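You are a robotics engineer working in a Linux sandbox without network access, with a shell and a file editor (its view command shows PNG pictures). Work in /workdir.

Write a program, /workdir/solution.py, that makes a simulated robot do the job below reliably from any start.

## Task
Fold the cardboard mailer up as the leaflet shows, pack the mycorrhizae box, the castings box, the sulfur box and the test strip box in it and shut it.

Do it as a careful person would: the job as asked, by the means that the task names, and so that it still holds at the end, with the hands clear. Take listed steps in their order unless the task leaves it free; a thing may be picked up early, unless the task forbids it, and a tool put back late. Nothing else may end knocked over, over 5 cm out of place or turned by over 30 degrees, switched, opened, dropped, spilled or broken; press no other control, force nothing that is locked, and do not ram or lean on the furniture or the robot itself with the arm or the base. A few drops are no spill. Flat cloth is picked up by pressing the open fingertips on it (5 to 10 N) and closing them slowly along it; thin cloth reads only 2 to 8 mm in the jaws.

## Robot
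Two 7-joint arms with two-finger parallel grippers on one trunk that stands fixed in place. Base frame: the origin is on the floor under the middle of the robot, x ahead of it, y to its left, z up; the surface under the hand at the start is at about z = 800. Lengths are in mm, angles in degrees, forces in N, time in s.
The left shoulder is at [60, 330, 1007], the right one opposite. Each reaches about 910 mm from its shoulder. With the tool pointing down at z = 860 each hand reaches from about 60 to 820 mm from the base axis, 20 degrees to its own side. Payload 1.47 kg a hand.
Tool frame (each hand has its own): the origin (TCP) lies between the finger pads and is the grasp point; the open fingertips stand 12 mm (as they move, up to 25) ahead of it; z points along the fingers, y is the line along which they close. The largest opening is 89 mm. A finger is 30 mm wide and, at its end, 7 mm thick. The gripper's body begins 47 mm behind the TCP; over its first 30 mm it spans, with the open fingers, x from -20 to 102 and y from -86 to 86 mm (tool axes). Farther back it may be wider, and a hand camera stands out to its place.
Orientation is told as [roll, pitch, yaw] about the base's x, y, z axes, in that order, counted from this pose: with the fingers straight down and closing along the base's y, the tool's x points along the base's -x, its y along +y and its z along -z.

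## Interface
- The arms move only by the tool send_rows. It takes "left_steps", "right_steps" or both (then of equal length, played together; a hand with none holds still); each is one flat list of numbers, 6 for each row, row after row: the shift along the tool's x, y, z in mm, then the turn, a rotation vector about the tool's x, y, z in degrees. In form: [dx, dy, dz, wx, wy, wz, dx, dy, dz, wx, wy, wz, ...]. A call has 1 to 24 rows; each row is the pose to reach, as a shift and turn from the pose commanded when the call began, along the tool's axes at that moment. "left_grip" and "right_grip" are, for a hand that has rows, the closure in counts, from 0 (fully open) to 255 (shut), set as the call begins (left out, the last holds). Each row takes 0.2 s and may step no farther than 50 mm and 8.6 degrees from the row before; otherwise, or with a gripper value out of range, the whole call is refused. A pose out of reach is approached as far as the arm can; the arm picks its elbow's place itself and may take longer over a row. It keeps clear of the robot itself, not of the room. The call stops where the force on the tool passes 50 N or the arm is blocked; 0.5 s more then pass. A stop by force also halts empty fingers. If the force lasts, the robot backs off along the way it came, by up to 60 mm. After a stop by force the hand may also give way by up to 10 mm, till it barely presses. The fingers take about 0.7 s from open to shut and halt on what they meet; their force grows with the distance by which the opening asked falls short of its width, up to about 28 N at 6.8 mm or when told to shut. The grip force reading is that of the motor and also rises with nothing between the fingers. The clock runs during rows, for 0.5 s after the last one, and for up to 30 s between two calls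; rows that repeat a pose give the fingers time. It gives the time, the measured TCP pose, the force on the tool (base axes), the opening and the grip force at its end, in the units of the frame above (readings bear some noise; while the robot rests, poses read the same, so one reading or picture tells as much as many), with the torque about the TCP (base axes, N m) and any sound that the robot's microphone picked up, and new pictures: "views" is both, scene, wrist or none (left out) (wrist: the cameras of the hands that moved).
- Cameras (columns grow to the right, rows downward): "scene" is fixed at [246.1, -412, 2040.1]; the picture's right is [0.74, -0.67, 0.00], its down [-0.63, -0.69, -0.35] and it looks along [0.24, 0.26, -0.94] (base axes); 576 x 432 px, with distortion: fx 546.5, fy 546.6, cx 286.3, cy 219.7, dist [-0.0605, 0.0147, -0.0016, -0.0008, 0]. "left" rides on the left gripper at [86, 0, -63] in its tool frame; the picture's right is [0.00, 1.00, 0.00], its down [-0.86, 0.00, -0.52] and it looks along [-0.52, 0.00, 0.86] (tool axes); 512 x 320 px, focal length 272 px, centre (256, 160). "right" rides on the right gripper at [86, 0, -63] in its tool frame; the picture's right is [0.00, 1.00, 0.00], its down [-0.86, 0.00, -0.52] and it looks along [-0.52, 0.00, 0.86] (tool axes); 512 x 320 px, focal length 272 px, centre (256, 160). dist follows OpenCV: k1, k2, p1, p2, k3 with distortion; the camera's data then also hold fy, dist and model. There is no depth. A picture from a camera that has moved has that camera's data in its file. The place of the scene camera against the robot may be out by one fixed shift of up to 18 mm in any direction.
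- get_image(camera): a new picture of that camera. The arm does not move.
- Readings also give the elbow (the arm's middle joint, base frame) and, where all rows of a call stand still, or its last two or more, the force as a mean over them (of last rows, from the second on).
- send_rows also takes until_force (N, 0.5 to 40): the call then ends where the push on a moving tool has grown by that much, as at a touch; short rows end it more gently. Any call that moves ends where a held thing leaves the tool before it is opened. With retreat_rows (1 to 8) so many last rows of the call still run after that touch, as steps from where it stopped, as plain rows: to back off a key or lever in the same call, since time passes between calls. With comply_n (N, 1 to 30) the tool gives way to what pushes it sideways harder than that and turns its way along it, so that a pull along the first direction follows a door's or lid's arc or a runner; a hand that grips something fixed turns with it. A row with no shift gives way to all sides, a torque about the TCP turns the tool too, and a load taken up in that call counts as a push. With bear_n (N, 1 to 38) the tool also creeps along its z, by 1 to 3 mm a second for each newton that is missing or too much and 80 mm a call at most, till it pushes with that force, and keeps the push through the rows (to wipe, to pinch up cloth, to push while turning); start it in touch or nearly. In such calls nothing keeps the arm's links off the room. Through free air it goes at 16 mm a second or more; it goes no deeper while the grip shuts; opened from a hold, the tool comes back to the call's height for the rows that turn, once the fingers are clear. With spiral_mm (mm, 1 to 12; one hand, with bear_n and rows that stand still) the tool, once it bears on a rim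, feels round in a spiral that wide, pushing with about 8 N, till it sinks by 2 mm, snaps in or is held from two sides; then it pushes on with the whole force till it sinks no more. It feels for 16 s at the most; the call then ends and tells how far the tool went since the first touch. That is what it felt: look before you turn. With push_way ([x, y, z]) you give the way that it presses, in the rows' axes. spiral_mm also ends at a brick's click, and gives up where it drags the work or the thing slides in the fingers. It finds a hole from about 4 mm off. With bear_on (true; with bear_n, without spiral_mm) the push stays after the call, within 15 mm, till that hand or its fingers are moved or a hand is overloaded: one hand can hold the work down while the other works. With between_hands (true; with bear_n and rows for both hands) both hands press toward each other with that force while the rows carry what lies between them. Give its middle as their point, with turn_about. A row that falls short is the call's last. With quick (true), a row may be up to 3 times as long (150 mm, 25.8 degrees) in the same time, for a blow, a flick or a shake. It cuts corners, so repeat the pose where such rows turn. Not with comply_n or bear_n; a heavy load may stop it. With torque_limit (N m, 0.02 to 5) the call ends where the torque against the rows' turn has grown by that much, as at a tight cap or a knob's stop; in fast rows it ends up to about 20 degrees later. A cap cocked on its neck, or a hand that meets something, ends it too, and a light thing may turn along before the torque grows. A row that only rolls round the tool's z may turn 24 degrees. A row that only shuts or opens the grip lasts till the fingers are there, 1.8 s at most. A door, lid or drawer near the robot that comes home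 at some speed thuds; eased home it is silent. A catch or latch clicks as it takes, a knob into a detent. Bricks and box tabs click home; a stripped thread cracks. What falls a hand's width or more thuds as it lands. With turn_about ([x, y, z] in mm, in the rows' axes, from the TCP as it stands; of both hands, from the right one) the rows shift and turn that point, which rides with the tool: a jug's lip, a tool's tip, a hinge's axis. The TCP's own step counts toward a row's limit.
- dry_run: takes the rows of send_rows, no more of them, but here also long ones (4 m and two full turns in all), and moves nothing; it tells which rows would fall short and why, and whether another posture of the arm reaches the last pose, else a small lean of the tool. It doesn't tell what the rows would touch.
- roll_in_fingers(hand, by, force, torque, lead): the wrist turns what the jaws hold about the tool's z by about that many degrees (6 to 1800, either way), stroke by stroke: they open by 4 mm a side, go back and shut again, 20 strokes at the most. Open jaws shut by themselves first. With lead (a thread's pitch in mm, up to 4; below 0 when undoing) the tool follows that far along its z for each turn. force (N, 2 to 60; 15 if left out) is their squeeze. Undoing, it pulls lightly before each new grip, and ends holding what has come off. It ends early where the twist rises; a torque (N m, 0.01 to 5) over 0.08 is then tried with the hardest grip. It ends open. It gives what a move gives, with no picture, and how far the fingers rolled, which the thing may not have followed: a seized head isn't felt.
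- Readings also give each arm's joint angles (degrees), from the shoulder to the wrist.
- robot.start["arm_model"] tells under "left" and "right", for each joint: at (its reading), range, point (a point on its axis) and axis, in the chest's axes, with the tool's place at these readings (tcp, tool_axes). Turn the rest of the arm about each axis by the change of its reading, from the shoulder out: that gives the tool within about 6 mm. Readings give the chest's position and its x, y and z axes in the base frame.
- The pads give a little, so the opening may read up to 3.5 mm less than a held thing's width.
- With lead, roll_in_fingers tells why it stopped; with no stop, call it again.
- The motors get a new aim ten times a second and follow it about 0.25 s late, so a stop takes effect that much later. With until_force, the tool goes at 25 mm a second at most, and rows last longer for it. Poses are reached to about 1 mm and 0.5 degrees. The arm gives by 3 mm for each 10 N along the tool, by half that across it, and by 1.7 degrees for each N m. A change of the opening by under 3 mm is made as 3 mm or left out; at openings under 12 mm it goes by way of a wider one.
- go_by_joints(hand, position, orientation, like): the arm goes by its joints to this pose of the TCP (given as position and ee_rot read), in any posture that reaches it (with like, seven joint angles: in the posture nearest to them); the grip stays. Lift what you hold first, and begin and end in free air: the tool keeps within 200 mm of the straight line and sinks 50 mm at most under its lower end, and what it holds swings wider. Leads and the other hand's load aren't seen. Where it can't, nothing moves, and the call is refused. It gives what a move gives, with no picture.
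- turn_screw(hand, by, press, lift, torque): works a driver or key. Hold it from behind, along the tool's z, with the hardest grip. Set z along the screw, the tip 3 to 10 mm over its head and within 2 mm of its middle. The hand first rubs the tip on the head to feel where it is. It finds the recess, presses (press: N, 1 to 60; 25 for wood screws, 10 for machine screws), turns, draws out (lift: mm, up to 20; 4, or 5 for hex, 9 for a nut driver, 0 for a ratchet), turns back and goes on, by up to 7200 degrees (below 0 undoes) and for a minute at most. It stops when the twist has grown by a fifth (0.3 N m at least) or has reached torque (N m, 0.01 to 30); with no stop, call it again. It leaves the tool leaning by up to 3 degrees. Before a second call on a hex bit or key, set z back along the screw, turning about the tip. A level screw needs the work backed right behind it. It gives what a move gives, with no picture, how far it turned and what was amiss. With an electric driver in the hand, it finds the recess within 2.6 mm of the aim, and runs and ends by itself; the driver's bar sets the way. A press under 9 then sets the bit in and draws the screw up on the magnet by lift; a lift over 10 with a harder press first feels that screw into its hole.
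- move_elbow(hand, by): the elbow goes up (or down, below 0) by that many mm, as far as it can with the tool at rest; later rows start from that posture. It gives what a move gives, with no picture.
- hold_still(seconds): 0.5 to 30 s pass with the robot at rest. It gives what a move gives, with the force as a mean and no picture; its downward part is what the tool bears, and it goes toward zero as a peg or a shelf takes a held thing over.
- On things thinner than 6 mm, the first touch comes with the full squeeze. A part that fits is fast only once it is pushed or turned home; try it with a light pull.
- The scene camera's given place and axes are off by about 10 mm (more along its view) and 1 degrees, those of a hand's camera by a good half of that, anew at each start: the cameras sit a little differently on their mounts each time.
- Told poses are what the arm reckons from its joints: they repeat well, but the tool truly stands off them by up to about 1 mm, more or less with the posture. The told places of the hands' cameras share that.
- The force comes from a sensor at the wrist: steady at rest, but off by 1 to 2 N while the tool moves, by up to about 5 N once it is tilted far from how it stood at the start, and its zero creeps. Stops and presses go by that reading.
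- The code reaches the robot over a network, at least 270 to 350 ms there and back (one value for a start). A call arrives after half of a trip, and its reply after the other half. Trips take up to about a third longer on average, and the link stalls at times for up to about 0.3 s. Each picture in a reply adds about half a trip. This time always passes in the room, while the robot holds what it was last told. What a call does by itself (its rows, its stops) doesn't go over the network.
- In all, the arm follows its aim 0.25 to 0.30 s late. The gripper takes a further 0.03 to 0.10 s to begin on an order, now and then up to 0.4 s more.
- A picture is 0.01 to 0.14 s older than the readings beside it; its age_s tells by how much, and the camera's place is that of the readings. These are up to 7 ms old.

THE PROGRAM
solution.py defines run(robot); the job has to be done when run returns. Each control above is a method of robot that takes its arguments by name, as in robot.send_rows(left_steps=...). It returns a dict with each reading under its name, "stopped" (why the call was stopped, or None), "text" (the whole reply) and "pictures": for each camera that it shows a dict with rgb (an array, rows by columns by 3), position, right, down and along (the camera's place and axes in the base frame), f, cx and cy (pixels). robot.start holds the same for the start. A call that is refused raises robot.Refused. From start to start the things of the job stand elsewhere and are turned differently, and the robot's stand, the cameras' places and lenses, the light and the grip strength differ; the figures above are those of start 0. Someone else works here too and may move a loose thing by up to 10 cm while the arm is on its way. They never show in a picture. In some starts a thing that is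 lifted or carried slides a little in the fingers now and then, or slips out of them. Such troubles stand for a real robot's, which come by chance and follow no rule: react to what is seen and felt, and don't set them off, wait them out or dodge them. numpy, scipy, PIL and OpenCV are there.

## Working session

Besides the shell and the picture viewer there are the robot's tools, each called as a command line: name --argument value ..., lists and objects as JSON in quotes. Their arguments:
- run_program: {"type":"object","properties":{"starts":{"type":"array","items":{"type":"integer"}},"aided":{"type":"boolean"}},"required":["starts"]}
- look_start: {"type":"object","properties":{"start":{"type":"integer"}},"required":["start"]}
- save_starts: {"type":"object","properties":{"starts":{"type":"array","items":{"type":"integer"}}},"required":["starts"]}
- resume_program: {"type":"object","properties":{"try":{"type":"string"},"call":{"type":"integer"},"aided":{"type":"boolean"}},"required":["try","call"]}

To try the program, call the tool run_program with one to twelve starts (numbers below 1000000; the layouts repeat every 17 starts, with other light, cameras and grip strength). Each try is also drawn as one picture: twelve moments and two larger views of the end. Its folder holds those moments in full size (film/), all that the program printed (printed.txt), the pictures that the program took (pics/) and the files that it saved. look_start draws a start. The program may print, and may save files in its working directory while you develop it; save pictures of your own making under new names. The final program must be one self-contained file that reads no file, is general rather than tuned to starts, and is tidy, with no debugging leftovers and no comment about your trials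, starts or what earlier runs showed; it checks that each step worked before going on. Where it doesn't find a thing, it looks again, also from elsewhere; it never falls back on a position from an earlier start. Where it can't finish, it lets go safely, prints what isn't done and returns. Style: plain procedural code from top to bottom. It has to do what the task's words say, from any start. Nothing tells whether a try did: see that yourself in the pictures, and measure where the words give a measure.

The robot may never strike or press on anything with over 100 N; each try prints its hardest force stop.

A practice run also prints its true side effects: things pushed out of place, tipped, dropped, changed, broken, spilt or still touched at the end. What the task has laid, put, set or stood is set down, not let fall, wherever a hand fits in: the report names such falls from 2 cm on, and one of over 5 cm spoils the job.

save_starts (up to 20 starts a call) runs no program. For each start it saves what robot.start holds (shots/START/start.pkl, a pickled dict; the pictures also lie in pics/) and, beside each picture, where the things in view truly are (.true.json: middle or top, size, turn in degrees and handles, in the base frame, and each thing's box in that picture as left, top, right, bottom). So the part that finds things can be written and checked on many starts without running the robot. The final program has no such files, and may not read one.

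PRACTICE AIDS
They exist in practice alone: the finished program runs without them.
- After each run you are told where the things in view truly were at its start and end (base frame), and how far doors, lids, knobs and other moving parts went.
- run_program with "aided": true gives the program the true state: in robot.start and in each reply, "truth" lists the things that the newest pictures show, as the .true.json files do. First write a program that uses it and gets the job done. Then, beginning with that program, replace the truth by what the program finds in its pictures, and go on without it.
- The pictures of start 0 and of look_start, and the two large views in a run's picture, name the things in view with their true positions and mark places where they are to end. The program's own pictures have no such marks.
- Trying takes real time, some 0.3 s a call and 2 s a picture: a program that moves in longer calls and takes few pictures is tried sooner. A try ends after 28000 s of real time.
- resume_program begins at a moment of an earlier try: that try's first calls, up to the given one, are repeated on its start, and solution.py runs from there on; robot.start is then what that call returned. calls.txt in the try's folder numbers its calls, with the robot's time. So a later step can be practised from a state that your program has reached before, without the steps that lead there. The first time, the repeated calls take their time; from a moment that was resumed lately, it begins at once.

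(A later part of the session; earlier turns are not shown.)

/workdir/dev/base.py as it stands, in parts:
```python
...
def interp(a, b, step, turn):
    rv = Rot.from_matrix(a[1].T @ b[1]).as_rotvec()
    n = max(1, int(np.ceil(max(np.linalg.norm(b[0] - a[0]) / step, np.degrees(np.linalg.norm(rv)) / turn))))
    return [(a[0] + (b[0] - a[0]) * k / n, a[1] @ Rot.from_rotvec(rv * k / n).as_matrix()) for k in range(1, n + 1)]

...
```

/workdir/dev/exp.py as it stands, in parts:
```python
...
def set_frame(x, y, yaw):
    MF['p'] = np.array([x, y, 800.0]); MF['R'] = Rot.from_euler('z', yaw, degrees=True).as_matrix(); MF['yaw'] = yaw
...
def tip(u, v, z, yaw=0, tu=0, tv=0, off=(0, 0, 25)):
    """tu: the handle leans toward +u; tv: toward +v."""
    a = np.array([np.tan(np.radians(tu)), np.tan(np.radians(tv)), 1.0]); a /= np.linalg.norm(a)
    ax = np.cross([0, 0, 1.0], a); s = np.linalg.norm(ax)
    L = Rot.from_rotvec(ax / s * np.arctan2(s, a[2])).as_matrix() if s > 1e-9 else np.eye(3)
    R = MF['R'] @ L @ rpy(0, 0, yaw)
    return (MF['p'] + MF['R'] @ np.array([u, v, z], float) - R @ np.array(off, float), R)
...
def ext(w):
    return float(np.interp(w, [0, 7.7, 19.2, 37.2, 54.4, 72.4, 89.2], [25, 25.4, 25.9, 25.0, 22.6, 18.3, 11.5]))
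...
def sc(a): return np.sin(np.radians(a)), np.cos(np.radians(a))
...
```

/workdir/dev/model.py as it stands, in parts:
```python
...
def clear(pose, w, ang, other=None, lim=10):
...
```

```bash
cd /workdir; cat > dev/prim.py <<'E'
def lidpose(a, s=1):
    # upper corner of the closed fingers under the wing
    sn, c = sc(a); rad = np.interp(a, [20, 60], [120, 110])
    lean = np.interp(a, [12, 35], [50, 65]); v = np.interp(a, [12, 20, 40], [108, 104, 88])
    gap = 1.5 + 9 * sn + (118 - v) / np.tan(np.radians(lean)) * max(c, 0)
    return tip(51.5 + rad * c + gap * sn, s * v, max(1.5 + rad * sn - gap * c, 26), s * 90, 0, s * lean, (15, 0, 25))
def earpath(s, e):
    # inward travel, outward offset, tilt away from the ear, outward lean
    if e < 0: way = [(-30, 35, 20, 20), (0, 35, 18, 20), (18, 28, 8, 20), (30, 15, 0, 20), (30, -20, 0, 20)]
    else: way = [(-30, 35, 20, 45), (0, 35, 15, 45), (18, 28, 0, 45), (30, 15, -12, 35), (30, -20, -18, 22)]
    return [tip(e * (53.5 - a), s * (85 + b), 15, 0, e * t, s * l) for a, b, t, l in way]
def chainpt(a, t, d):
    # point on the back of the inner wall: x inward from the outer crease, z up
    p = np.array([0, 1.5])
    for L, b in ((53, a), (6.7, a + min(t, 11)), (d, a + t)):
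        sn, c = sc(b); p = p + L * np.array([-c, sn])
    return p + 1.5 * np.array([-sn, -c])
def sidepose(s, x, z, lean, w, finger, u=-20):
    # finger: 1 outer, -1 inner, 0 middle
    return tip(u, s * (88.3 - x), z, 0, 0, s * lean, (0, s * finger * w / 2, ext(w)))
E
cat > dev/c1.py <<'E'
import sys; sys.path.insert(0,'dev')
exec(open('dev/base.py').read()+open('dev/exp.py').read()+open('dev/prim.py').read())
from model import clear
set_frame(0,0,0)
H=(tip(-15,-45,5,0,0,-20),0)
print('H',clear(*H,dict(F=90,B=90,rlw=15,rfe=90,rbe=90),None,15))
for th in (72,90):
 for e in (-1,1):
  P=earpath(1,e)
  for i in range(4):
    for p in interp(P[i],P[i+1],1e3,1e3)+interp(P[i],P[i+1],20,1e3)[:-1]:
      print(th,e,i,' '.join(x for x in clear(p,0,dict(F=th,B=th,llw=20,lfe=85,lbe=85),H,9).split() if ('lfe' if e<0 else 'lbe') not in x and '/table' not in x))
for z in (21,5): print('pinch',clear(tip(1.5,85,z,0,-10),3,dict(F=90,B=90,llw=20,lfe=90,lbe=90),None,10))
print('pinch open',clear(tip(1.5,90,12,0,-10,0,(0,0,ext(45))),45,dict(F=80,B=80,llw=20,lfe=80,lbe=80),None,12))
H=(tip(1.5,85,5,0,-10),3)
print(clear(sidepose(-1,11.5,20,0,17,-1),17,dict(F=90,B=90,row=90,rwt=90,riw=85,rfe=90,rbe=90,rlw=20),H,12))
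print(clear(sidepose(-1,12,61,35,17,-1),17,dict(F=90,B=90,row=90,rwt=10,riw=55,rfe=90,rbe=90,rlw=20),H,12))
E
python3 dev/c1.py
```

```text
H xbox/rlw=-1 knuck-/rfe=-1 fing-/base=-0 fing+/base=2 fing-/table=3 fing+/table=5 xbox/LID=7 xbox/TUCK=10 knuck-/rbe=13 fing-/rfe=13 body/rfe=15
72 -1 0 
72 -1 0 
72 -1 1 fing+/low=8
72 -1 1 fing+/low=8
72 -1 2 
72 -1 2 fing+/low=9
72 -1 3 
72 -1 3 
72 1 0 fing+/low=7 knuck-/llw=9
72 1 0 
72 1 1 fing+/low=7
72 1 1 fing+/low=6
72 1 2 fing+/low=5
72 1 2 fing+/low=6
72 1 3 fing+/base=5 fing-/base=8
72 1 3 fing+/low=5 fing+/base=7 fing-/base=9 fing-/low=9
72 1 3 fing+/base=5 fing+/low=8 fing-/base=8
90 -1 0 
90 -1 0 
90 -1 1 fing+/low=8
90 -1 1 fing+/low=8
90 -1 2 xbox/llw=4
90 -1 2 fing+/low=9
90 -1 3 xbox/llw=2
90 -1 3 xbox/llw=2
90 1 0 fing+/low=7
90 1 0 
90 1 1 knuck-/llw=4 fing+/low=7
90 1 1 fing+/low=6 knuck-/llw=8
90 1 2 body/llw=3 fing+/low=5
90 1 2 body/llw=-1 fing+/low=6 knuck-/llw=7
90 1 3 xbox/llw=-1 fing+/base=5 fing+/lfe=7 fing-/base=8
90 1 3 fing+/low=5 body/llw=6 fing+/base=7 fing-/base=9 fing-/low=9
90 1 3 xbox/llw=-1 fing+/base=5 fing-/lfe=7 fing+/lfe=7 fing+/low=8 fing-/base=8
pinch fing+/lbe=-0 fing+/lfe=-0 fing-/lbe=0 fing-/lfe=0 xbox/llw=4
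pinch fing+/base=-1 fing+/low=-1 fing-/base=-1 fing+/lbe=-0 fing+/lfe=-0 fing-/lfe=0 fing-/lbe=0 xbox/llw=0 fing+/table=2 fing-/table=2 fing-/low=5 knuck+/lfe=6 knuck-/lfe=6
pinch open fing+/low=6 fing-/base=6 fing+/table=9 fing-/table=9
fing+/riw=0 xbox/rlw=2 fing-/row=4 fing+/rwt=5 fing-/rwt=6 fing+/rfe=7 fing-/rfe=7 fing+/row=10 knuck+/riw=10 knuck+/rwt=11 fing-/riw=11 knuck-/row=11 knuck-/rwt=11
fing+/riw=-1 fing-/row=0 fing-/rwt=2 fing-/rfe=4 fing+/rwt=8 fing-/riw=8
```

```bash
cd /workdir; ls; ls dev; cat dev/base.py; cat dev/exp.py; cat dev/prim.py; cat dev/lg.py
```

```text
dev
pics
runs
shots
solution.py
start0
v
base.py
c1.py
e1.py
e2.py
exp.py
geo_fit.py
gm.py
lg.py
m9.py
model.py
mont.py
prim.py
rect.py
top.py
true_poses.npy
import numpy as np, cv2, json, time
from scipy.spatial.transform import Rotation as Rot
from PIL import Image

R0 = np.diag([-1.0, 1.0, -1.0])
CMD = {}
LAST = {}

def rpy(r, p, y):
    return Rot.from_euler('xyz', [r, p, y], degrees=True).as_matrix() @ R0

def to_rpy(R):
    return Rot.from_matrix(R @ R0.T).as_euler('xyz', degrees=True)

def meas(r, h):
    return np.array(r[h + '_position'], float), rpy(*r[h + '_ee_rot'])

def init(robot):
    LAST['r'] = robot.start
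    for h in ('left', 'right'):
        CMD[h] = meas(robot.start, h)

def interp(a, b, step, turn):
    rv = Rot.from_matrix(a[1].T @ b[1]).as_rotvec()
    n = max(1, int(np.ceil(max(np.linalg.norm(b[0] - a[0]) / step, np.degrees(np.linalg.norm(rv)) / turn))))
    return [(a[0] + (b[0] - a[0]) * k / n, a[1] @ Rot.from_rotvec(rv * k / n).as_matrix()) for k in range(1, n + 1)]

def rows_of(h, poses):
    p0, Q = CMD[h]
    out = []
    for p, R in poses:
        out += list(Q.T @ (p - p0)) + list(np.degrees(Rot.from_matrix(Q.T @ R).as_rotvec()))
    return [float(round(v, 3)) for v in out]

def move(robot, left=None, right=None, step=40, turn=8, views='none', **kw):
    paths = {}
    for h, w in (('left', left), ('right', right)):
        if w is None: continue
        if isinstance(w, tuple): w = [w]
        cur = CMD[h]; path = []
        for p, R in w:
            t = (np.array(p, float), R)
            path += interp(cur, t, step, turn); cur = t
        paths[h] = path
    n = max(len(p) for p in paths.values())
    for h in paths: paths[h] += [paths[h][-1]] * (n - len(paths[h]))
    for i in range(0, n, 24):
        a = dict(kw)
        for h in paths: a[h + '_steps'] = rows_of(h, paths[h][i:i + 24])
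        if i + 24 >= n and views != 'none': a['views'] = views
        r = robot.send_rows(**a)
        LAST['r'] = r
        note = [l for l in r['text'].split('\n') if l and not l.startswith(('t:', 'left_', 'right_', 'chest', 'left joints', 'right joints', 'stops so far')) and 'changed by as much' not in l and 'held thing left' not in l]
        if note: print('   NOTE', ' '.join(note)[:330], [r[h + '_joint angles'] for h in paths])
        if r['stopped']:
            for h in paths: CMD[h] = meas(r, h)
            return r
        for h in paths: CMD[h] = paths[h][i:i + 24][-1]
    return r

from scipy.optimize import least_squares
SIDE = {'left': 1, 'right': -1}
def fk(robot, h, q):
    m = robot.start['arm_model'][h] if 'arm_model' in robot.start else MODEL[h]
    R, t, pts = np.eye(3), np.zeros(3), []
    for a, p, d in zip(m['axis'], m['point'], np.radians(np.array(q) - m['at'])):
        p = np.array(p); pts.append(R @ p + t)
        Q = cv2.Rodrigues(np.array(a) * d)[0]
        R, t = R @ Q, R @ (p - Q @ p) + t
    C, c = np.array(robot.start['chest axes']).T, np.array(robot.start['chest position'])
    return C @ (R @ m['tcp'] + t) + c, C @ R @ np.array(m['tool_axes']).T, np.array(pts) @ C.T + c
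def ik(robot, h, pose, out=90):
    s = SIDE[h]
    az = np.degrees(np.arctan2(330 - s * pose[0][1], pose[0][0] - 60))
    yaw = s * to_rpy(pose[1])[2]
    q0 = np.array([az - 15, 10, 20, 110, 0, 80, np.clip((az + yaw + 25) % 360 - 195, -170, 170)])
    def res(q):
        p, R, J = fk(robot, h, q)
        n = np.cross([0, 0, s], J[4] - J[0]); n /= np.linalg.norm(n)
        return np.r_[p - pose[0], 200 * cv2.Rodrigues(R.T @ pose[1])[0].ravel(), 0.02 * ((J[3] - J[0]) @ n - out), 0.003 * (q - q0)]
    lim = np.array([[-170, -110, -170, 3, -170, -90, -168], [170, 112, 170, 175, 170, 172, 168]], float)
    f = least_squares(res, np.clip(q0, lim[0] + 1, lim[1] - 1), bounds=lim)
    return f.x, np.linalg.norm(f.fun[:6])
def jump(robot, h, pose, out=90):
    q, e = ik(robot, h, pose, out)
    r = robot.go_by_joints(hand=h, position=[float(x) for x in pose[0]], orientation=[float(x) for x in to_rpy(pose[1])], like=[float(x) for x in q])
    if e > 2 or np.abs(q - r[h + '_joint angles']).max() > 10: print('   jump', h, np.round(q), round(e, 1), r[h + '_joint angles'])
    LAST['r'] = r; CMD[h] = meas(r, h)
    return r

MF = {}
def set_frame(x, y, yaw):
    MF['p'] = np.array([x, y, 800.0]); MF['R'] = Rot.from_euler('z', yaw, degrees=True).as_matrix(); MF['yaw'] = yaw
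def frame_truth(robot):
    for t in robot.start['truth']:
        if t['name'] == 'cardboard mailer': set_frame(t['centre'][0], t['centre'][1], t['yaw'] + 90)
def tip(u, v, z, yaw=0, tu=0, tv=0, off=(0, 0, 25)):
    """tu: the handle leans toward +u; tv: toward +v."""
    a = np.array([np.tan(np.radians(tu)), np.tan(np.radians(tv)), 1.0]); a /= np.linalg.norm(a)
    ax = np.cross([0, 0, 1.0], a); s = np.linalg.norm(ax)
    L = Rot.from_rotvec(ax / s * np.arctan2(s, a[2])).as_matrix() if s > 1e-9 else np.eye(3)
    R = MF['R'] @ L @ rpy(0, 0, yaw)
    return (MF['p'] + MF['R'] @ np.array([u, v, z], float) - R @ np.array(off, float), R)
def where(r, h, off=(0, 0, 25)):
    p, R = meas(r, h)
    return MF['R'].T @ (p + R @ np.array(off, float) - MF['p'])
SH = {'front wall': 'F', 'back wall': 'B', 'lid': 'LID', 'tuck flap': 'TUCK'}
def angles(r):
    out = []
    for t in r.get('truth', []):
        n = t['name'].replace('cardboard mailer ', '')
        if 'now' in t and abs(t['now']) > 0.5:
            out.append('%s=%g' % (SH.get(n, ''.join(w[0] for w in n.split())), round(t['now'], 1)))
        if t['name'] == 'cardboard mailer':
            out.append('@%s %d tilt%d' % ([int(c) for c in t['centre']], t['yaw'] + 90, t['tilt']))
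    return ' '.join(sorted(out))
def log(tag, r):
    s = '%-10s t=%.0f' % (tag, r['t'])
    for h in ('left', 'right'):
        s += ' | %s %s F%s w%.0f' % (h[0].upper(), fmt(where(r, h)), fmt(MF['R'].T @ np.array(r[h + '_force'])), r[h + '_width'])
    extra = [l for l in r['text'].split('\n') if l and not l.startswith(('t:', 'left_', 'right_', 'chest', 'left joints', 'right joints'))]
    print(s, '|', angles(r), ' '.join(e.replace('the force on the tool changed by as much as was asked','touch').split('; the commanded')[0] for e in extra))

def fmt(a):
    return '(' + ','.join('%.1f' % x for x in a) + ')'
def ext(w):
    return float(np.interp(w, [0, 7.7, 19.2, 37.2, 54.4, 72.4, 89.2], [25, 25.4, 25.9, 25.0, 22.6, 18.3, 11.5]))
def grip(w):
    return int(round(np.interp(w, [0, 7.7, 19.2, 37.2, 54.4, 72.4, 89.2], [255, 230, 200, 150, 100, 50, 0])))
def sc(a): return np.sin(np.radians(a)), np.cos(np.radians(a))
def lg(t, r, h='right', off=(0, 0, 25)):
    print('%-7s' % t, fmt(where(r, h, off)), 'F' + fmt(MF['R'].T @ np.array(r[h + '_force'])), 'w%.0f' % r[h + '_width'], angles(r), (r['stopped'] or '')[:60], r.get('sound', '') or '')
def hold(robot, h, u, v, yaw, tu, tv, w=72, n=25):
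    o = (0, 0, ext(w))
    move(robot, **{h: tip(u, v, 12, yaw, tu, tv, o), h + '_grip': grip(w)})
    move(robot, **{h: tip(u, v, -2, yaw, tu, tv, o)}, until_force=5, step=2)
    return move(robot, **{h: [CMD[h]] * 4}, bear_n=n, bear_on=True)
def up(robot, h, dz):
    CMD[h] = (CMD[h][0], CMD[h][1])
    return move(robot, **{h: (CMD[h][0] + [0, 0, dz], CMD[h][1])})
def settle(h):
    m = meas(LAST['r'], h)
    if np.linalg.norm(m[0] - CMD[h][0]) > 8: print(LAST['r']['text']); raise SystemExit
    CMD[h] = m
def reframe(r):
    for t in r['truth']:
        if t['name'] == 'cardboard mailer': set_frame(t['centre'][0], t['centre'][1], t['yaw'] + 90)
def hold(robot, h, u, v, yaw, tu, tv, w=72, n=25, z=12):
    o = (0, 0, ext(w))
    move(robot, **{h: tip(u, v, z, yaw, tu, tv, o), h + '_grip': grip(w)})
    settle(h)
    move(robot, **{h: tip(u, v, 0, yaw, tu, tv, o)}, step=4)
    r = move(robot, **{h: [CMD[h]] * 5}, bear_n=n, bear_on=True); lg('hold', r, h, o)
    return r
def lift(robot, h, d=120):
    p, R = CMD[h]
    r = move(robot, **{h: (p - R[:, 2] * 25, R)}, step=8); CMD[h] = meas(r, h)
    return move(robot, **{h: (CMD[h][0] - R[:, 2] * (d - 25), R)})
def lidpose(a, s=1):
    # upper corner of the closed fingers under the wing
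    sn, c = sc(a); rad = np.interp(a, [20, 60], [120, 110])
    lean = np.interp(a, [12, 35], [50, 65]); v = np.interp(a, [12, 20, 40], [108, 104, 88])
    gap = 1.5 + 9 * sn + (118 - v) / np.tan(np.radians(lean)) * max(c, 0)
    return tip(51.5 + rad * c + gap * sn, s * v, max(1.5 + rad * sn - gap * c, 26), s * 90, 0, s * lean, (15, 0, 25))
def earpath(s, e):
    # inward travel, outward offset, tilt away from the ear, outward lean
    if e < 0: way = [(-30, 35, 20, 20), (0, 35, 18, 20), (18, 28, 8, 20), (30, 15, 0, 20), (30, -20, 0, 20)]
    else: way = [(-30, 35, 20, 45), (0, 35, 15, 45), (18, 28, 0, 45), (30, 15, -12, 35), (30, -20, -18, 22)]
    return [tip(e * (53.5 - a), s * (85 + b), 15, 0, e * t, s * l) for a, b, t, l in way]
def chainpt(a, t, d):
    # point on the back of the inner wall: x inward from the outer crease, z up
    p = np.array([0, 1.5])
    for L, b in ((53, a), (6.7, a + min(t, 11)), (d, a + t)):
        sn, c = sc(b); p = p + L * np.array([-c, sn])
    return p + 1.5 * np.array([-sn, -c])
def sidepose(s, x, z, lean, w, finger, u=-20):
    # finger: 1 outer, -1 inner, 0 middle
    return tip(u, s * (88.3 - x), z, 0, 0, s * lean, (0, s * finger * w / 2, ext(w)))
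import re
def lg(t, r, h='right', off=(0, 0, 25)):
    a = ' '.join(x for x in angles(r).split() if re.match(KEEP, x))
    m = re.search(r'\[.*?\] \S+ tilt\d+', angles(r))
    print('%-6s' % t, fmt(where(r, h, off)), 'F' + fmt(MF['R'].T @ np.array(r[h + '_force'])), 'w%.0f' % r[h + '_width'], m.group(0) if m else '', a, (r['stopped'] or '')[:60], r.get('sound', '') or '')
```

```bash
cd /workdir; cat dev/e1.py; echo ------; cat dev/e2.py; echo ------; sed -n '/^def side/,/^def run/p' runs/032_start9/solution.py; echo -----; cat dev/model.py; cat dev/c1.py
```

```text
def trick(robot, h, edge, out, rad, pre, yaw, fs, top, w=45, lean2=30, da=4):
    oa = (0, fs * w / 2, ext(w)); d = out = np.array(out, float)
    def at(q, z, lean=6): return tip(q[0], q[1], z, yaw, lean * out[0], lean * out[1], oa)
    e = np.array(edge, float)
    move(robot, **{h: [at(e + 5 * out, 60), at(e + 5 * out, 8)], h + '_grip': grip(w)}); settle(h)
    r = move(robot, **{h: at(e + 5 * out, -1.0)}, step=3); lg('table', r, h, oa)
    def arc(a):
        s, c = sc(a); return at(e - d * rad + d * (rad - pre) * c, -1.0 + (rad - pre) * s, np.interp(a, [20, top], [6, lean2]))
    r = move(robot, **{h: arc(0)}, step=3); lg('pre', r, h, oa)
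    r = move(robot, **{h: [arc(a) for a in np.arange(da, 21, da)]}); lg('arc', r, h, oa)
    r = move(robot, **{h: [arc(a) for a in np.arange(20 + da, top + 1, da)]}); lg('arc', r, h, oa)
    q = where(r, h, oa)
    s, c = sc(top * 0.4)
    r = move(robot, **{h: [arc(a) for a in np.arange(top, top * 0.6, -da)] + [at(e + 12 * out, rad * s, lean2)]}, step=8); lg('off', r, h, oa)
    return r

def drag(robot, x, y, yaw):
    H = ('left', 'right')
    def both(u, v, z): return {h: tip(u, SIDE[h] * v, z, SIDE[h] * 90) for h in H}
    for h in H: jump(robot, h, both(70, 175, 150)[h])
    move(robot, **both(68, 160, 10), left_grip=255, right_grip=255)
    for h in H: settle(h)
    r = move(robot, **both(68, 160, -0.8), step=3); lg('down', r, 'left'); lg('down', r)
    r = move(robot, **both(59.5, 154.5, -0.8), step=3)
    a = np.r_[MF['p'][:2], MF['yaw']]; b = np.array([x, y, yaw]); P = {h: [] for h in H}
    for k in np.linspace(0, 1, 16)[1:]:
        set_frame(*(a + (b - a) * np.array([k, min(1, 2 * k), min(1, 1.3 * k)])))
        for h in H: P[h].append(both(59.5, 154.5, -0.8)[h])
    r = move(robot, **P, step=8); lg('pulled', r, 'left'); lg('pulled', r)
    r = move(robot, **{h: [both(66, 158, 2)[h], both(66, 175, 120)[h]] for h in H}, views='both'); lg('up', r); reframe(r)
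    o = (0, 0, ext(72))
    jump(robot, 'right', tip(-125, -220, 170, -90)); jump(robot, 'left', tip(78, 10, 150, 180, 15, 0, o))

def front(robot):
    hold(robot, 'left', 78, 10, 180, 15, 0, n=25)
    trick(robot, 'right', (-104.8, -30), (-1, 0), 156, 7, -90, -1, 62, da=2, lean2=32)
    def push(a, rr=40, gap=8.5):
        s, c = sc(a)
        return tip(-52 - rr * c - gap * s, -30, 1.5 + rr * s - gap * c, -90, -np.interp(a, [30, 90, 140], [40, 40, 30]))
    r = move(robot, right=[tip(-115, -30, 16, -90, -35), push(30)], right_grip=255, step=8); lg('under', r)
    r = lift(robot, 'left', 80); lg('lift', r)
    r = move(robot, left=tip(10, 0, 70, 180, 18, 0))
    r = hold(robot, 'left', 10, 0, 180, 18, 0, n=25, z=45)
    r = move(robot, right=[push(b) for b in range(30, 151, 10)]); lg('push', r)
    robot.hold_still(seconds=20)
    r = move(robot, right=[push(b) for b in range(140, 69, -10)] + [tip(-110, -30, 55, -90, -40), tip(-100, -180, 130, -90)], views='both'); lg('rel', r); reframe(r)

def back(robot):
    o = (0, 0, ext(72)); out = MF['R'] @ np.array([0, -1., 0])
    lift(robot, 'left', 130)
    jump(robot, 'left', tip(-15, 0, 130, 0, -15, 0, o))
    r = hold(robot, 'left', -15, 0, 0, -15, 0, n=25, z=20)
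    p = lidpose(10)
    r = move(robot, right=[tip(60, -200, 130, -90, 0, -50), (p[0] + 40 * out + [0, 0, 50], p[1]), (p[0] + 25 * out, p[1]), p], step=20); lg('under', r)
    r = move(robot, right=[lidpose(a) for a in range(15, 106, 5)]); lg('arc', r)
    r = move(robot, right=[lidpose(a) for a in range(100, 39, -10)]); lg('rel', r)
    lift(robot, 'left', 130)
    jump(robot, 'left', tip(0, 160, 130, 270, 0, 20, o))
    r = hold(robot, 'left', 0, 160, 270, 0, 20, n=25)
    r = move(robot, right=[lidpose(a) for a in range(45, 71, 5)]); lg('arc', r)
    r = move(robot, right=[lidpose(a) for a in range(75, 101, 5)]); lg('arc', r)
    r = move(robot, right=[lidpose(a) for a in range(105, 146, 5)], views='both'); lg('arc', r)
    r = robot.hold_still(seconds=20); lg('wait', r)
    p = lidpose(55)
    r = move(robot, right=[lidpose(a) for a in range(135, 54, -10)] + [(p[0] + 70 * out + [0, 0, 30], p[1])], views='both'); lg('rel', r); reframe(r)

def ears(robot, s, thF=82, thB=82):
    W, H = ('right', 'left') if s < 0 else ('left', 'right')
    for e, th in ((1, thB), (-1, thF)):
        p = earpose(s, e, th, -20); out = MF['R'] @ np.array([0, s, 0.5])
        r = move(robot, **{W: [(p[0] + 50 * out + [0, 0, 70], p[1]), (p[0] + 40 * out, p[1]), p], W + '_grip': 255}, step=25)
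        r = move(robot, **{W: [earpose(s, e, th, a) for a in range(-10, 161, 10)]}); lg('ear', r, W)
        robot.hold_still(seconds=5)
        p = earpose(s, e, th, 50)
        r = move(robot, **{W: [earpose(s, e, th, a) for a in range(150, 49, -10)] + [(p[0] + 40 * out + [0, 0, 60], p[1])]}); lg('rel', r, W)

def run(robot):
    init(robot); frame_truth(robot)
    drag(robot, 515, 25, 0); front(robot); back(robot)
    lift(robot, 'left', 150)
    jump(robot, 'left', tip(-8, 45, 170, 0, 0, 20))
    r = hold(robot, 'left', -8, 45, 0, 0, 20, w=0, z=20); lg('held', r, 'left')
------
KEEP = 'B=|F=|row|rwt|riw|rfe|rbe'
def pinch(robot):
    global KEEP
    K = KEEP; KEEP = 'B=|F=|lfe|lbe'
    o = (0, 0, ext(60))
    r = move(robot, left=[tip(3, 92, 80, 0), tip(3, 92, 10, 0)], left_grip=grip(60), step=15); lg('over', r, 'left')
    r = move(robot, left=[tip(3, 85, 10, 0)] * 3, left_grip=grip(14)); lg('narrow', r, 'left')
    r = move(robot, left=[tip(0, 85, 21, 0)] * 2); lg('raise', r, 'left')
    r = move(robot, left=[tip(0, 85, 21, 0)] * 3, left_grip=255); lg('shut', r, 'left')
    for z in (15, 10, 5, 0):
        r = move(robot, left=[tip(0, 85, z, 0)], step=3); lg('down', r, 'left')
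    KEEP = K
def roll(robot, s):
    W, H = ('right', 'left') if s < 0 else ('left', 'right')
    w = 17; oi = (0, -s * w / 2, ext(w)); L = 35
    r = move(robot, **{W: [sidepose(s, -66 * sc(a)[1], 1.5 + 66 * sc(a)[0], L, w, -1, -5) for a in range(45, 95, 5)]}, step=8); lg('sweep2', r, W, oi)
    for x, z, l in ((12.5, 61, L), (14, 56, L), (13, 52, L), (8, 52, L), (7, 48, 30), (8, 43, 20), (10, 36, 8), (11.5, 20, 0)):
        r = move(robot, **{W: sidepose(s, x, z, l, w, -1, -5)}, step=3, turn=5, views='both' if z == 20 else 'none'); lg('roll', r, W, oi)
        if r['stopped'] and 'held' not in r['stopped']: return
    for w in (10, 0):
        r = move(robot, **{W: [sidepose(s, 3.3, 20, 0, 10, 0, -5)] * 3, W + '_grip': grip(w)}); lg('close', r, W)
    r = move(robot, **{W: [CMD[W]] * 3, W + '_grip': grip(30)}); lg('open', r, W)
    r = move(robot, **{W: sidepose(s, 3, 120, 0, 30, 0, -5)}, views='both'); lg('up', r, W)
def run(robot):
    init(robot); set_frame(523, 26, -0.7); pinch(robot); roll(robot, -1)
------
def sidepose(s, x, z, lean, w, finger, u=-10, back=0):
    # finger: 1 outer, -1 inner, 0 middle
    return tip(u, s * (88.3 - x), z, 0, 0, s * lean, (0, s * finger * (w / 2 + back), ext(w)))
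def side(robot, s):
    W, H = ('right', 'left') if s < 0 else ('left', 'right')
    w = 45; oa = (0, s * w / 2, ext(w)); U = -26
    def at(v, z, lean=6): return tip(U, s * v, z, 0, 0, s * lean, oa)
    move(robot, **{W: [at(203.5, 60), at(203.5, 8)], W + '_grip': grip(w)}); settle(W)
    r = move(robot, **{W: at(203.5, -1.0)}, step=3); lg('table', r, W, oa)
    def arc(a):
        sn, c = sc(a); return at(144.5 + 46 * c, -1 + 46 * sn, np.interp(a, [20, 70], [6, 30]))
    r = move(robot, **{W: arc(0)}, step=3); lg('pre', r, W, oa)
    r = move(robot, **{W: [arc(a) for a in range(5, 61, 5)]}); lg('arc', r, W, oa)
    r = move(robot, **{W: sidepose(s, *chainpt(5, 65, 32), 35, w, 1, U)}, step=4); lg('deep', r, W, oa)
    for A in ((10, 20, 30), (40, 50, 60), (70, 80, 90, 95)):
        r = move(robot, **{W: [sidepose(s, *chainpt(a, 65, 32), 35, w, 1, np.interp(a, [5, 50], [U, -5])) for a in A]}); lg('sweep', r, W, oa)
    robot.hold_still(seconds=3)
    r = move(robot, **{W: [sidepose(s, *chainpt(a, 55, 32), 35, w, 1, -5) for a in (80, 65)] + [sidepose(s, -50, 110, 35, w, 1, -5), sidepose(s, -105, 115, 38, 40, -1, -5)]}, views='both'); lg('rel', r, W, oa)
    w = 40; oi = (0, -s * w / 2, ext(w))
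    r = move(robot, **{W: sidepose(s, -85, 70, 38, w, -1, -5), W + '_grip': grip(w)}); lg('behind', r, W, oi)
    for A in (((40, 35), (50, 42)), ((60, 50), (70, 57)), ((80, 65), (90, 72))):
        r = move(robot, **{W: [sidepose(s, *chainpt(a, t, 30), 38, w, -1, -5, np.interp(a + t, [90, 170], [7, 0])) for a, t in A]}, step=8); lg('sweep2', r, W, oi)
    for z, l in ((47, 25), (45, 10), (38, 0), (22, 0)):
        r = move(robot, **{W: sidepose(s, -2, z, l, w, 1, -5)}, step=5, turn=5, views='both' if z == 22 else 'none'); lg('roll', r, W, oa)
    for w in (28, 18, 10, 0):
        r = move(robot, **{W: [sidepose(s, -2, 22, 0, max(w, 10), 1, -5)] * 3, W + '_grip': grip(w)}); lg('close', r, W)
    r = move(robot, **{W: sidepose(s, -2, 12, 0, 10, 1, -5)}, step=2, views='both'); lg('down', r, W)
    r = move(robot, **{W: [CMD[W]] * 3, W + '_grip': grip(30)}); lg('open', r, W)
    r = move(robot, **{W: sidepose(s, 3, 120, 0, 30, 0, -5)}, views='both'); lg('up', r, W)
def run(robot):
-----
# kinematic model of mailer + gripper for clearance checks (mailer frame, table at z=0)
import numpy as np, cv2
from scipy.spatial.transform import Rotation as Rot
from scipy.spatial import cKDTree
def arcpts():
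    return [(105.5, 77), (108, 85), (113, 93), (121, 101), (131, 109), (140, 114), (148, 118)]
def panels():
    P = {}
    P['base'] = (None, None, None, [(-51.6, -88.3), (51.5, -88.3), (51.5, 88.3), (-51.6, 88.3)])
    P['F'] = ('base', (-51.6, 0), (0, 1, 0), [(-51.6, -85), (-104.7, -85), (-104.7, 85), (-51.6, 85)])
    P['B'] = ('base', (51.5, 0), (0, -1, 0), [(51.5, -85), (104.6, -85), (104.6, 85), (51.5, 85)])
    P['LID'] = ('B', (104.6, 0), (0, -1, 0), [(104.6, -77), (203.8, -77), (203.8, 77), (104.6, 77)])
    P['TUCK'] = ('LID', (203.8, 0), (0, -1, 0), [(203.8, -71), (238, -71), (250, -59), (250, 59), (238, 71), (203.8, 71)])
    for s, n in ((1, 'l'), (-1, 'r')):
        ax = (s, 0, 0); m = lambda q: [(a, s * b) for a, b in q]
        ear = [(53.5, 85), (53.5, 127), (57, 131), (87, 131), (101, 100), (101, 85)]
        P[n + 'fe'] = ('F', (0, s * 85), ax, m([(-a, b) for a, b in ear]))
        P[n + 'be'] = ('B', (0, s * 85), ax, m(ear))
        P[n + 'ow'] = ('base', (0, s * 88.3), ax, m([(-52.5, 88.3), (52.5, 88.3), (52.5, 141.3), (-52.5, 141.3)]))
        P[n + 'wt'] = (n + 'ow', (0, s * 141.3), ax, m([(-49, 141.3), (49, 141.3), (49, 148), (-49, 148)]))
        P[n + 'iw'] = (n + 'wt', (0, s * 148), ax, m([(-49, 148), (49, 148), (46.5, 198.5), (-46.5, 198.5)]))
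        P[n + 'lw'] = ('LID', (0, s * 77), ax, m(arcpts() + [(180, 118), (196, 77)]))
    return P
PAN = panels()
def frames(ang):
    T = {}
    for n, (par, piv, ax, poly) in PAN.items():
        if par is None: T[n] = (np.eye(3), np.zeros(3)); continue
        R = Rot.from_rotvec(np.array(ax) * np.radians(ang.get(n, 0))).as_matrix(); c = np.array([piv[0], piv[1], 1.5])
        Rp, tp = T[par]; T[n] = (Rp @ R, Rp @ (c - R @ c) + tp)
    return T
def box(x, y, z, d=3.0):
    g = [np.linspace(a, b, max(2, int(abs(b - a) / d) + 1)) for a, b in (x, y, z)]
    G = np.stack(np.meshgrid(*g, indexing='ij'), -1)
    m = np.ones(G.shape[:3], bool); m[1:-1, 1:-1, 1:-1] = False
    return G[m]
def ext(w): return float(np.interp(w, [0, 7.7, 19.2, 37.2, 54.4, 72.4, 89.2], [25, 25.4, 25.9, 25.0, 22.6, 18.3, 11.5]))
_G = {}
def gripper(w):
    w = round(w)
    if w in _G: return _G[w]
    e = ext(w); parts = {}
    for s, n in ((1, '+'), (-1, '-')):
        f = np.vstack([box((-15, 15), (w / 2, w / 2 + 7), (e - 39, e), 2), box((-8, 8), (w / 2 + 7, w / 2 + 13), (e - 39, e - 9), 2)])
        ky, kz = 54 + 32 * w / 89, -37 - 28 * w / 89
        a = np.array([0, w / 2 + 13, e - 30]); b = np.array([0, ky, kz]); c = np.array([0, 52, -85]); d = np.array([0, w / 2 + 4, e - 42]); g = np.array([0, 20, -50])
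        k = np.vstack([np.linspace(p, q, 20) + [x, 0, 0] for x in (-8, 0, 8) for p, q in ((a, b), (b, c), (d, g))])
        parts['fing' + n] = f * [1, s, 1]; parts['knuck' + n] = k * [1, s, 1]
    B = box((-1, 1), (-52, 52), (-155, -47), 0.25 * 16); B = np.vstack([B + [0, 0, 0], box((-1, 1), (-52, 52), (-155, -47), 4)])
    zs = np.arange(-155, -46, 4.); out = []
    for z in zs:
        hx = np.interp(z, [-155, -47], [38, 24]); out.append(box((-hx, hx), (-52, 52), (z, z + .1), 4) if z > -50 else np.vstack([box((-hx, hx), (y, y + .1), (z, z + .1), 4) for y in (-52, 52)] + [box((x, x + .1), (-52, 52), (z, z + .1), 4) for x in (-hx, hx)]))
    parts['body'] = np.vstack(out)
    parts['xbox'] = box((-58, -35), (-20, 20), (-125, -85), 4)
    parts['cam'] = np.vstack([box((75, 112), (-15, 15), (-98, -63), 4), box((24, 75), (-8, 8), (-98, -80), 4)])
    t = np.radians(np.arange(0, 360, 8)); parts['wrist'] = np.vstack([np.stack([46 * np.cos(t), 46 * np.sin(t), t * 0 + z], 1) for z in np.arange(-290, -150, 6.)])
    _G[w] = parts; return parts
def pdist(pts, poly):
    q = np.array(poly, float); p = pts[:, :2]; d = np.full(len(p), 1e9); ins = np.zeros(len(p), bool)
    for a, b in zip(q, np.roll(q, -1, 0)):
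        t = np.clip((p - a) @ (b - a) / ((b - a) @ (b - a)), 0, 1); d = np.minimum(d, np.linalg.norm(p - a - t[:, None] * (b - a), axis=1))
        if a[1] != b[1]: ins ^= ((a[1] > p[:, 1]) != (b[1] > p[:, 1])) & (p[:, 0] < a[0] + (p[:, 1] - a[1]) * (b[0] - a[0]) / (b[1] - a[1]))
    d[ins] = 0; h = np.abs(pts[:, 2] - 1.5) - 1.5
    return np.where(d > 0, np.hypot(d, np.maximum(h, 0)), h)
def clear(pose, w, ang, other=None, lim=10):
    p, R = pose; p = p - [0, 0, 800]; T = frames(ang); res = []
    for gn, G in gripper(w).items():
        W = G @ R.T + p
        res.append((W[:, 2].min(), gn, 'table'))
        if W[np.abs(W[:, 1]) > 215, 2].size: res.append((W[np.abs(W[:, 1]) > 215, 2].min() - 20, gn, 'boxes'))
        for n, (Rp, tp) in T.items(): res.append((pdist((W - tp) @ Rp, PAN[n][3]).min(), gn, n))
        if other:
            for on, O in gripper(other[1]).items():
                res.append((cKDTree(O @ other[0][1].T + other[0][0] - [0, 0, 800]).query(W, distance_upper_bound=60)[0].min() - 2, gn, 'H.' + on))
    return ' '.join('%s/%s=%.0f' % (g, n, d) for d, g, n in sorted(res) if d < lim)
import sys; sys.path.insert(0,'dev')
exec(open('dev/base.py').read()+open('dev/exp.py').read()+open('dev/prim.py').read())
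from model import clear
set_frame(0,0,0)
H=(tip(-15,-45,5,0,0,-20),0)
print('H',clear(*H,dict(F=90,B=90,rlw=15,rfe=90,rbe=90),None,15))
for th in (72,90):
 for e in (-1,1):
  P=earpath(1,e)
  for i in range(4):
    for p in interp(P[i],P[i+1],1e3,1e3)+interp(P[i],P[i+1],20,1e3)[:-1]:
      print(th,e,i,' '.join(x for x in clear(p,0,dict(F=th,B=th,llw=20,lfe=85,lbe=85),H,9).split() if ('lfe' if e<0 else 'lbe') not in x and '/table' not in x))
for z in (21,5): print('pinch',clear(tip(1.5,85,z,0,-10),3,dict(F=90,B=90,llw=20,lfe=90,lbe=90),None,10))
print('pinch open',clear(tip(1.5,90,12,0,-10,0,(0,0,ext(45))),45,dict(F=80,B=80,llw=20,lfe=80,lbe=80),None,12))
H=(tip(1.5,85,5,0,-10),3)
print(clear(sidepose(-1,11.5,20,0,17,-1),17,dict(F=90,B=90,row=90,rwt=90,riw=85,rfe=90,rbe=90,rlw=20),H,12))
print(clear(sidepose(-1,12,61,35,17,-1),17,dict(F=90,B=90,row=90,rwt=10,riw=55,rfe=90,rbe=90,rlw=20),H,12))
```

View /workdir/start0/pics/000_scene.png

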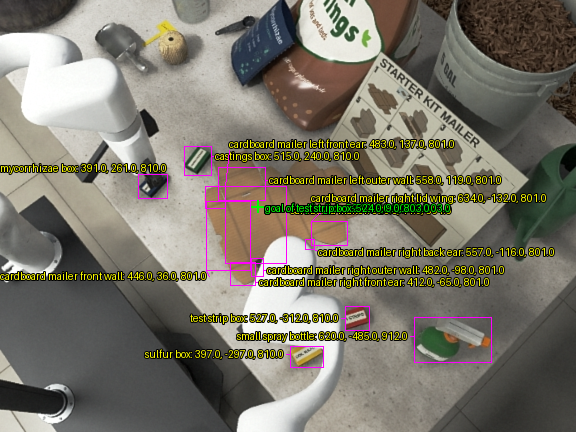

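```bash
cd /workdir; ls runs; ls v | head -50; cat shots/9/pics/*scene*.true.json 2>/dev/null | head -150; ls shots/9 shots/9/*
```

```text
002_start0
003_start0
004_start13
005_start13
006_start13
007_start13
008_start13
009_start13
010_start13
011_start13
012_start13
013_start13
014_start13
015_start13
016_start13
017_start13
018_start1
019_start13
020_start13
021_start1
022_start1
023_start1
024_start9
025_start9
026_start9
027_start9
028_start9
029_start9
030_start9
031_start9
032_start9
033_start9
034_start9
035_start9
036_start9
037_start9
a.png
all0.png
all1.png
b.png
leaf001.png
leaf002.png
leaf003.png
leaf005.png
s0_left.png
s0_right.png
s0_scene.png
{"time_s": 0.0, "things": [{"name": "cardboard mailer", "centre": [599.0, 67.0, 801.0], "size": [176.0, 103.0, 3.0], "yaw": -100.0, "tilt": 0, "foot_top_z": [800.0, 803.0], "box": [219, 190, 318, 275]}, {"name": "mycorrhizae box", "centre": [522.0, 305.0, 810.0], "size": [62.0, 38.0, 20.0], "yaw": -31.0, "tilt": 0, "foot_top_z": [800.0, 820.0], "box": [129, 211, 166, 246]}, {"name": "cardboard mailer inside", "top": [603.0, 66.0, 803.0], "size": [132.0, 76.0], "yaw": -100.0}, {"name": "castings box", "centre": [617.0, 309.0, 810.0], "size": [62.0, 38.0, 20.0], "yaw": -9.0, "tilt": 0, "foot_top_z": [800.0, 820.0], "box": [146, 168, 179, 203]}, {"name": "sulfur box", "centre": [499.0, -262.0, 810.0], "size": [62.0, 38.0, 20.0], "yaw": 16.0, "tilt": 0, "foot_top_z": [800.0, 820.0], "box": [396, 316, 417, 349]}, {"name": "test strip box", "centre": [615.0, -255.0, 810.0], "size": [62.0, 38.0, 20.0], "yaw": 11.0, "tilt": 0, "foot_top_z": [800.0, 820.0], "box": [408, 259, 433, 292]}, {"name": "cardboard mailer right front ear", "centre": [505.0, -26.0, 801.0], "handles": [[506.0, -44.0, 801.0]], "moves": "turns", "axis":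 [-0.99, 0.17, 0.0], "pivot": [507.0, -4.0, 801.0], "now": -0.0, "shut_open": [90.0, 0.0], "box": [280, 276, 312, 301]}, {"name": "cardboard mailer right inner wall", "centre": [569.0, -105.0, 801.0], "handles": [[566.0, -123.0, 801.0]], "moves": "turns", "axis": [-0.99, 0.17, 0.0], "pivot": [573.0, -79.0, 801.0], "now": -0.0, "shut_open": [90.0, 0.0], "box": [321, 247, 364, 299]}, {"name": "cardboard mailer right wall top", "centre": [574.0, -76.0, 801.0], "moves": "turns", "axis": [-0.99, 0.17, 0.0], "pivot": [575.0, -73.0, 801.0], "now": -0.0, "shut_open": [90.0, 0.0], "box": [317, 245, 343, 288]}, {"name": "cardboard mailer right outer wall", "centre": [579.0, -47.0, 801.0], "moves": "turns", "axis": [-0.99, 0.17, 0.0], "pivot": [584.0, -20.0, 801.0], "now": -0.0, "shut_open": [90.0, 0.0], "box": [294, 231, 342, 289]}, {"name": "cardboard mailer front wall", "centre": [522.0, 80.0, 801.0], "moves": "turns", "axis": [0.17, 0.99, 0.0], "pivot": [548.0, 75.0, 801.0], "now": 0.0, "shut_open": [90.0, 0.0], "box": [208, 234, 293, 297]}, {"name": "cardboard mailer right back ear", "centre": [656.0, -52.0, 801.0], "handles": [[649.0, -68.0, 801.0]], "moves": "turns", "axis": [-0.99, 0.17, 0.0], "pivot": [662.0, -31.0, 801.0], "now": 0.0, "shut_open": [90.0, 0.0], "box": [318, 210, 345, 239]}, {"name": "cardboard mailer back wall", "centre": [676.0, 53.0, 801.0], "moves": "turns", "axis": [-0.17, -0.99, 0.0], "pivot": [649.0, 58.0, 801.0], "now": -0.0, "shut_open": [90.0, 0.0], "box": [246, 170, 329, 231]}, {"name": "cardboard mailer left front ear", "centre": [542.0, 185.0, 801.0], "handles": [[548.0, 202.0, 801.0]], "moves": "turns", "axis": [0.99, -0.17, 0.0], "pivot": [536.0, 164.0, 801.0], "now": -0.0, "shut_open": [90.0, 0.0], "box": [193, 226, 220, 255]}, {"name": "cardboard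 mailer right lid wing", "centre": [735.0, -55.0, 801.0], "handles": [[743.0, -73.0, 801.0]], "moves": "turns", "axis": [-0.99, 0.17, 0.0], "pivot": [736.0, -35.0, 801.0], "now": 0.0, "shut_open": [90.0, 0.0], "box": [327, 169, 361, 207]}, {"name": "cardboard mailer lid", "centre": [751.0, 40.0, 801.0], "moves": "turns", "axis": [-0.17, -0.99, 0.0], "pivot": [702.0, 49.0, 801.0], "now": -0.0, "shut_open": [90.0, 0.0], "box": [261, 132, 349, 206]}]}shots/9/start.pkl

shots/9:
pics
start.pkl

shots/9/pics:
000_left.json
000_left.png
000_left.true.json
000_right.json
000_right.png
000_right.true.json
000_scene.json
000_scene.png
000_scene.true.json
```

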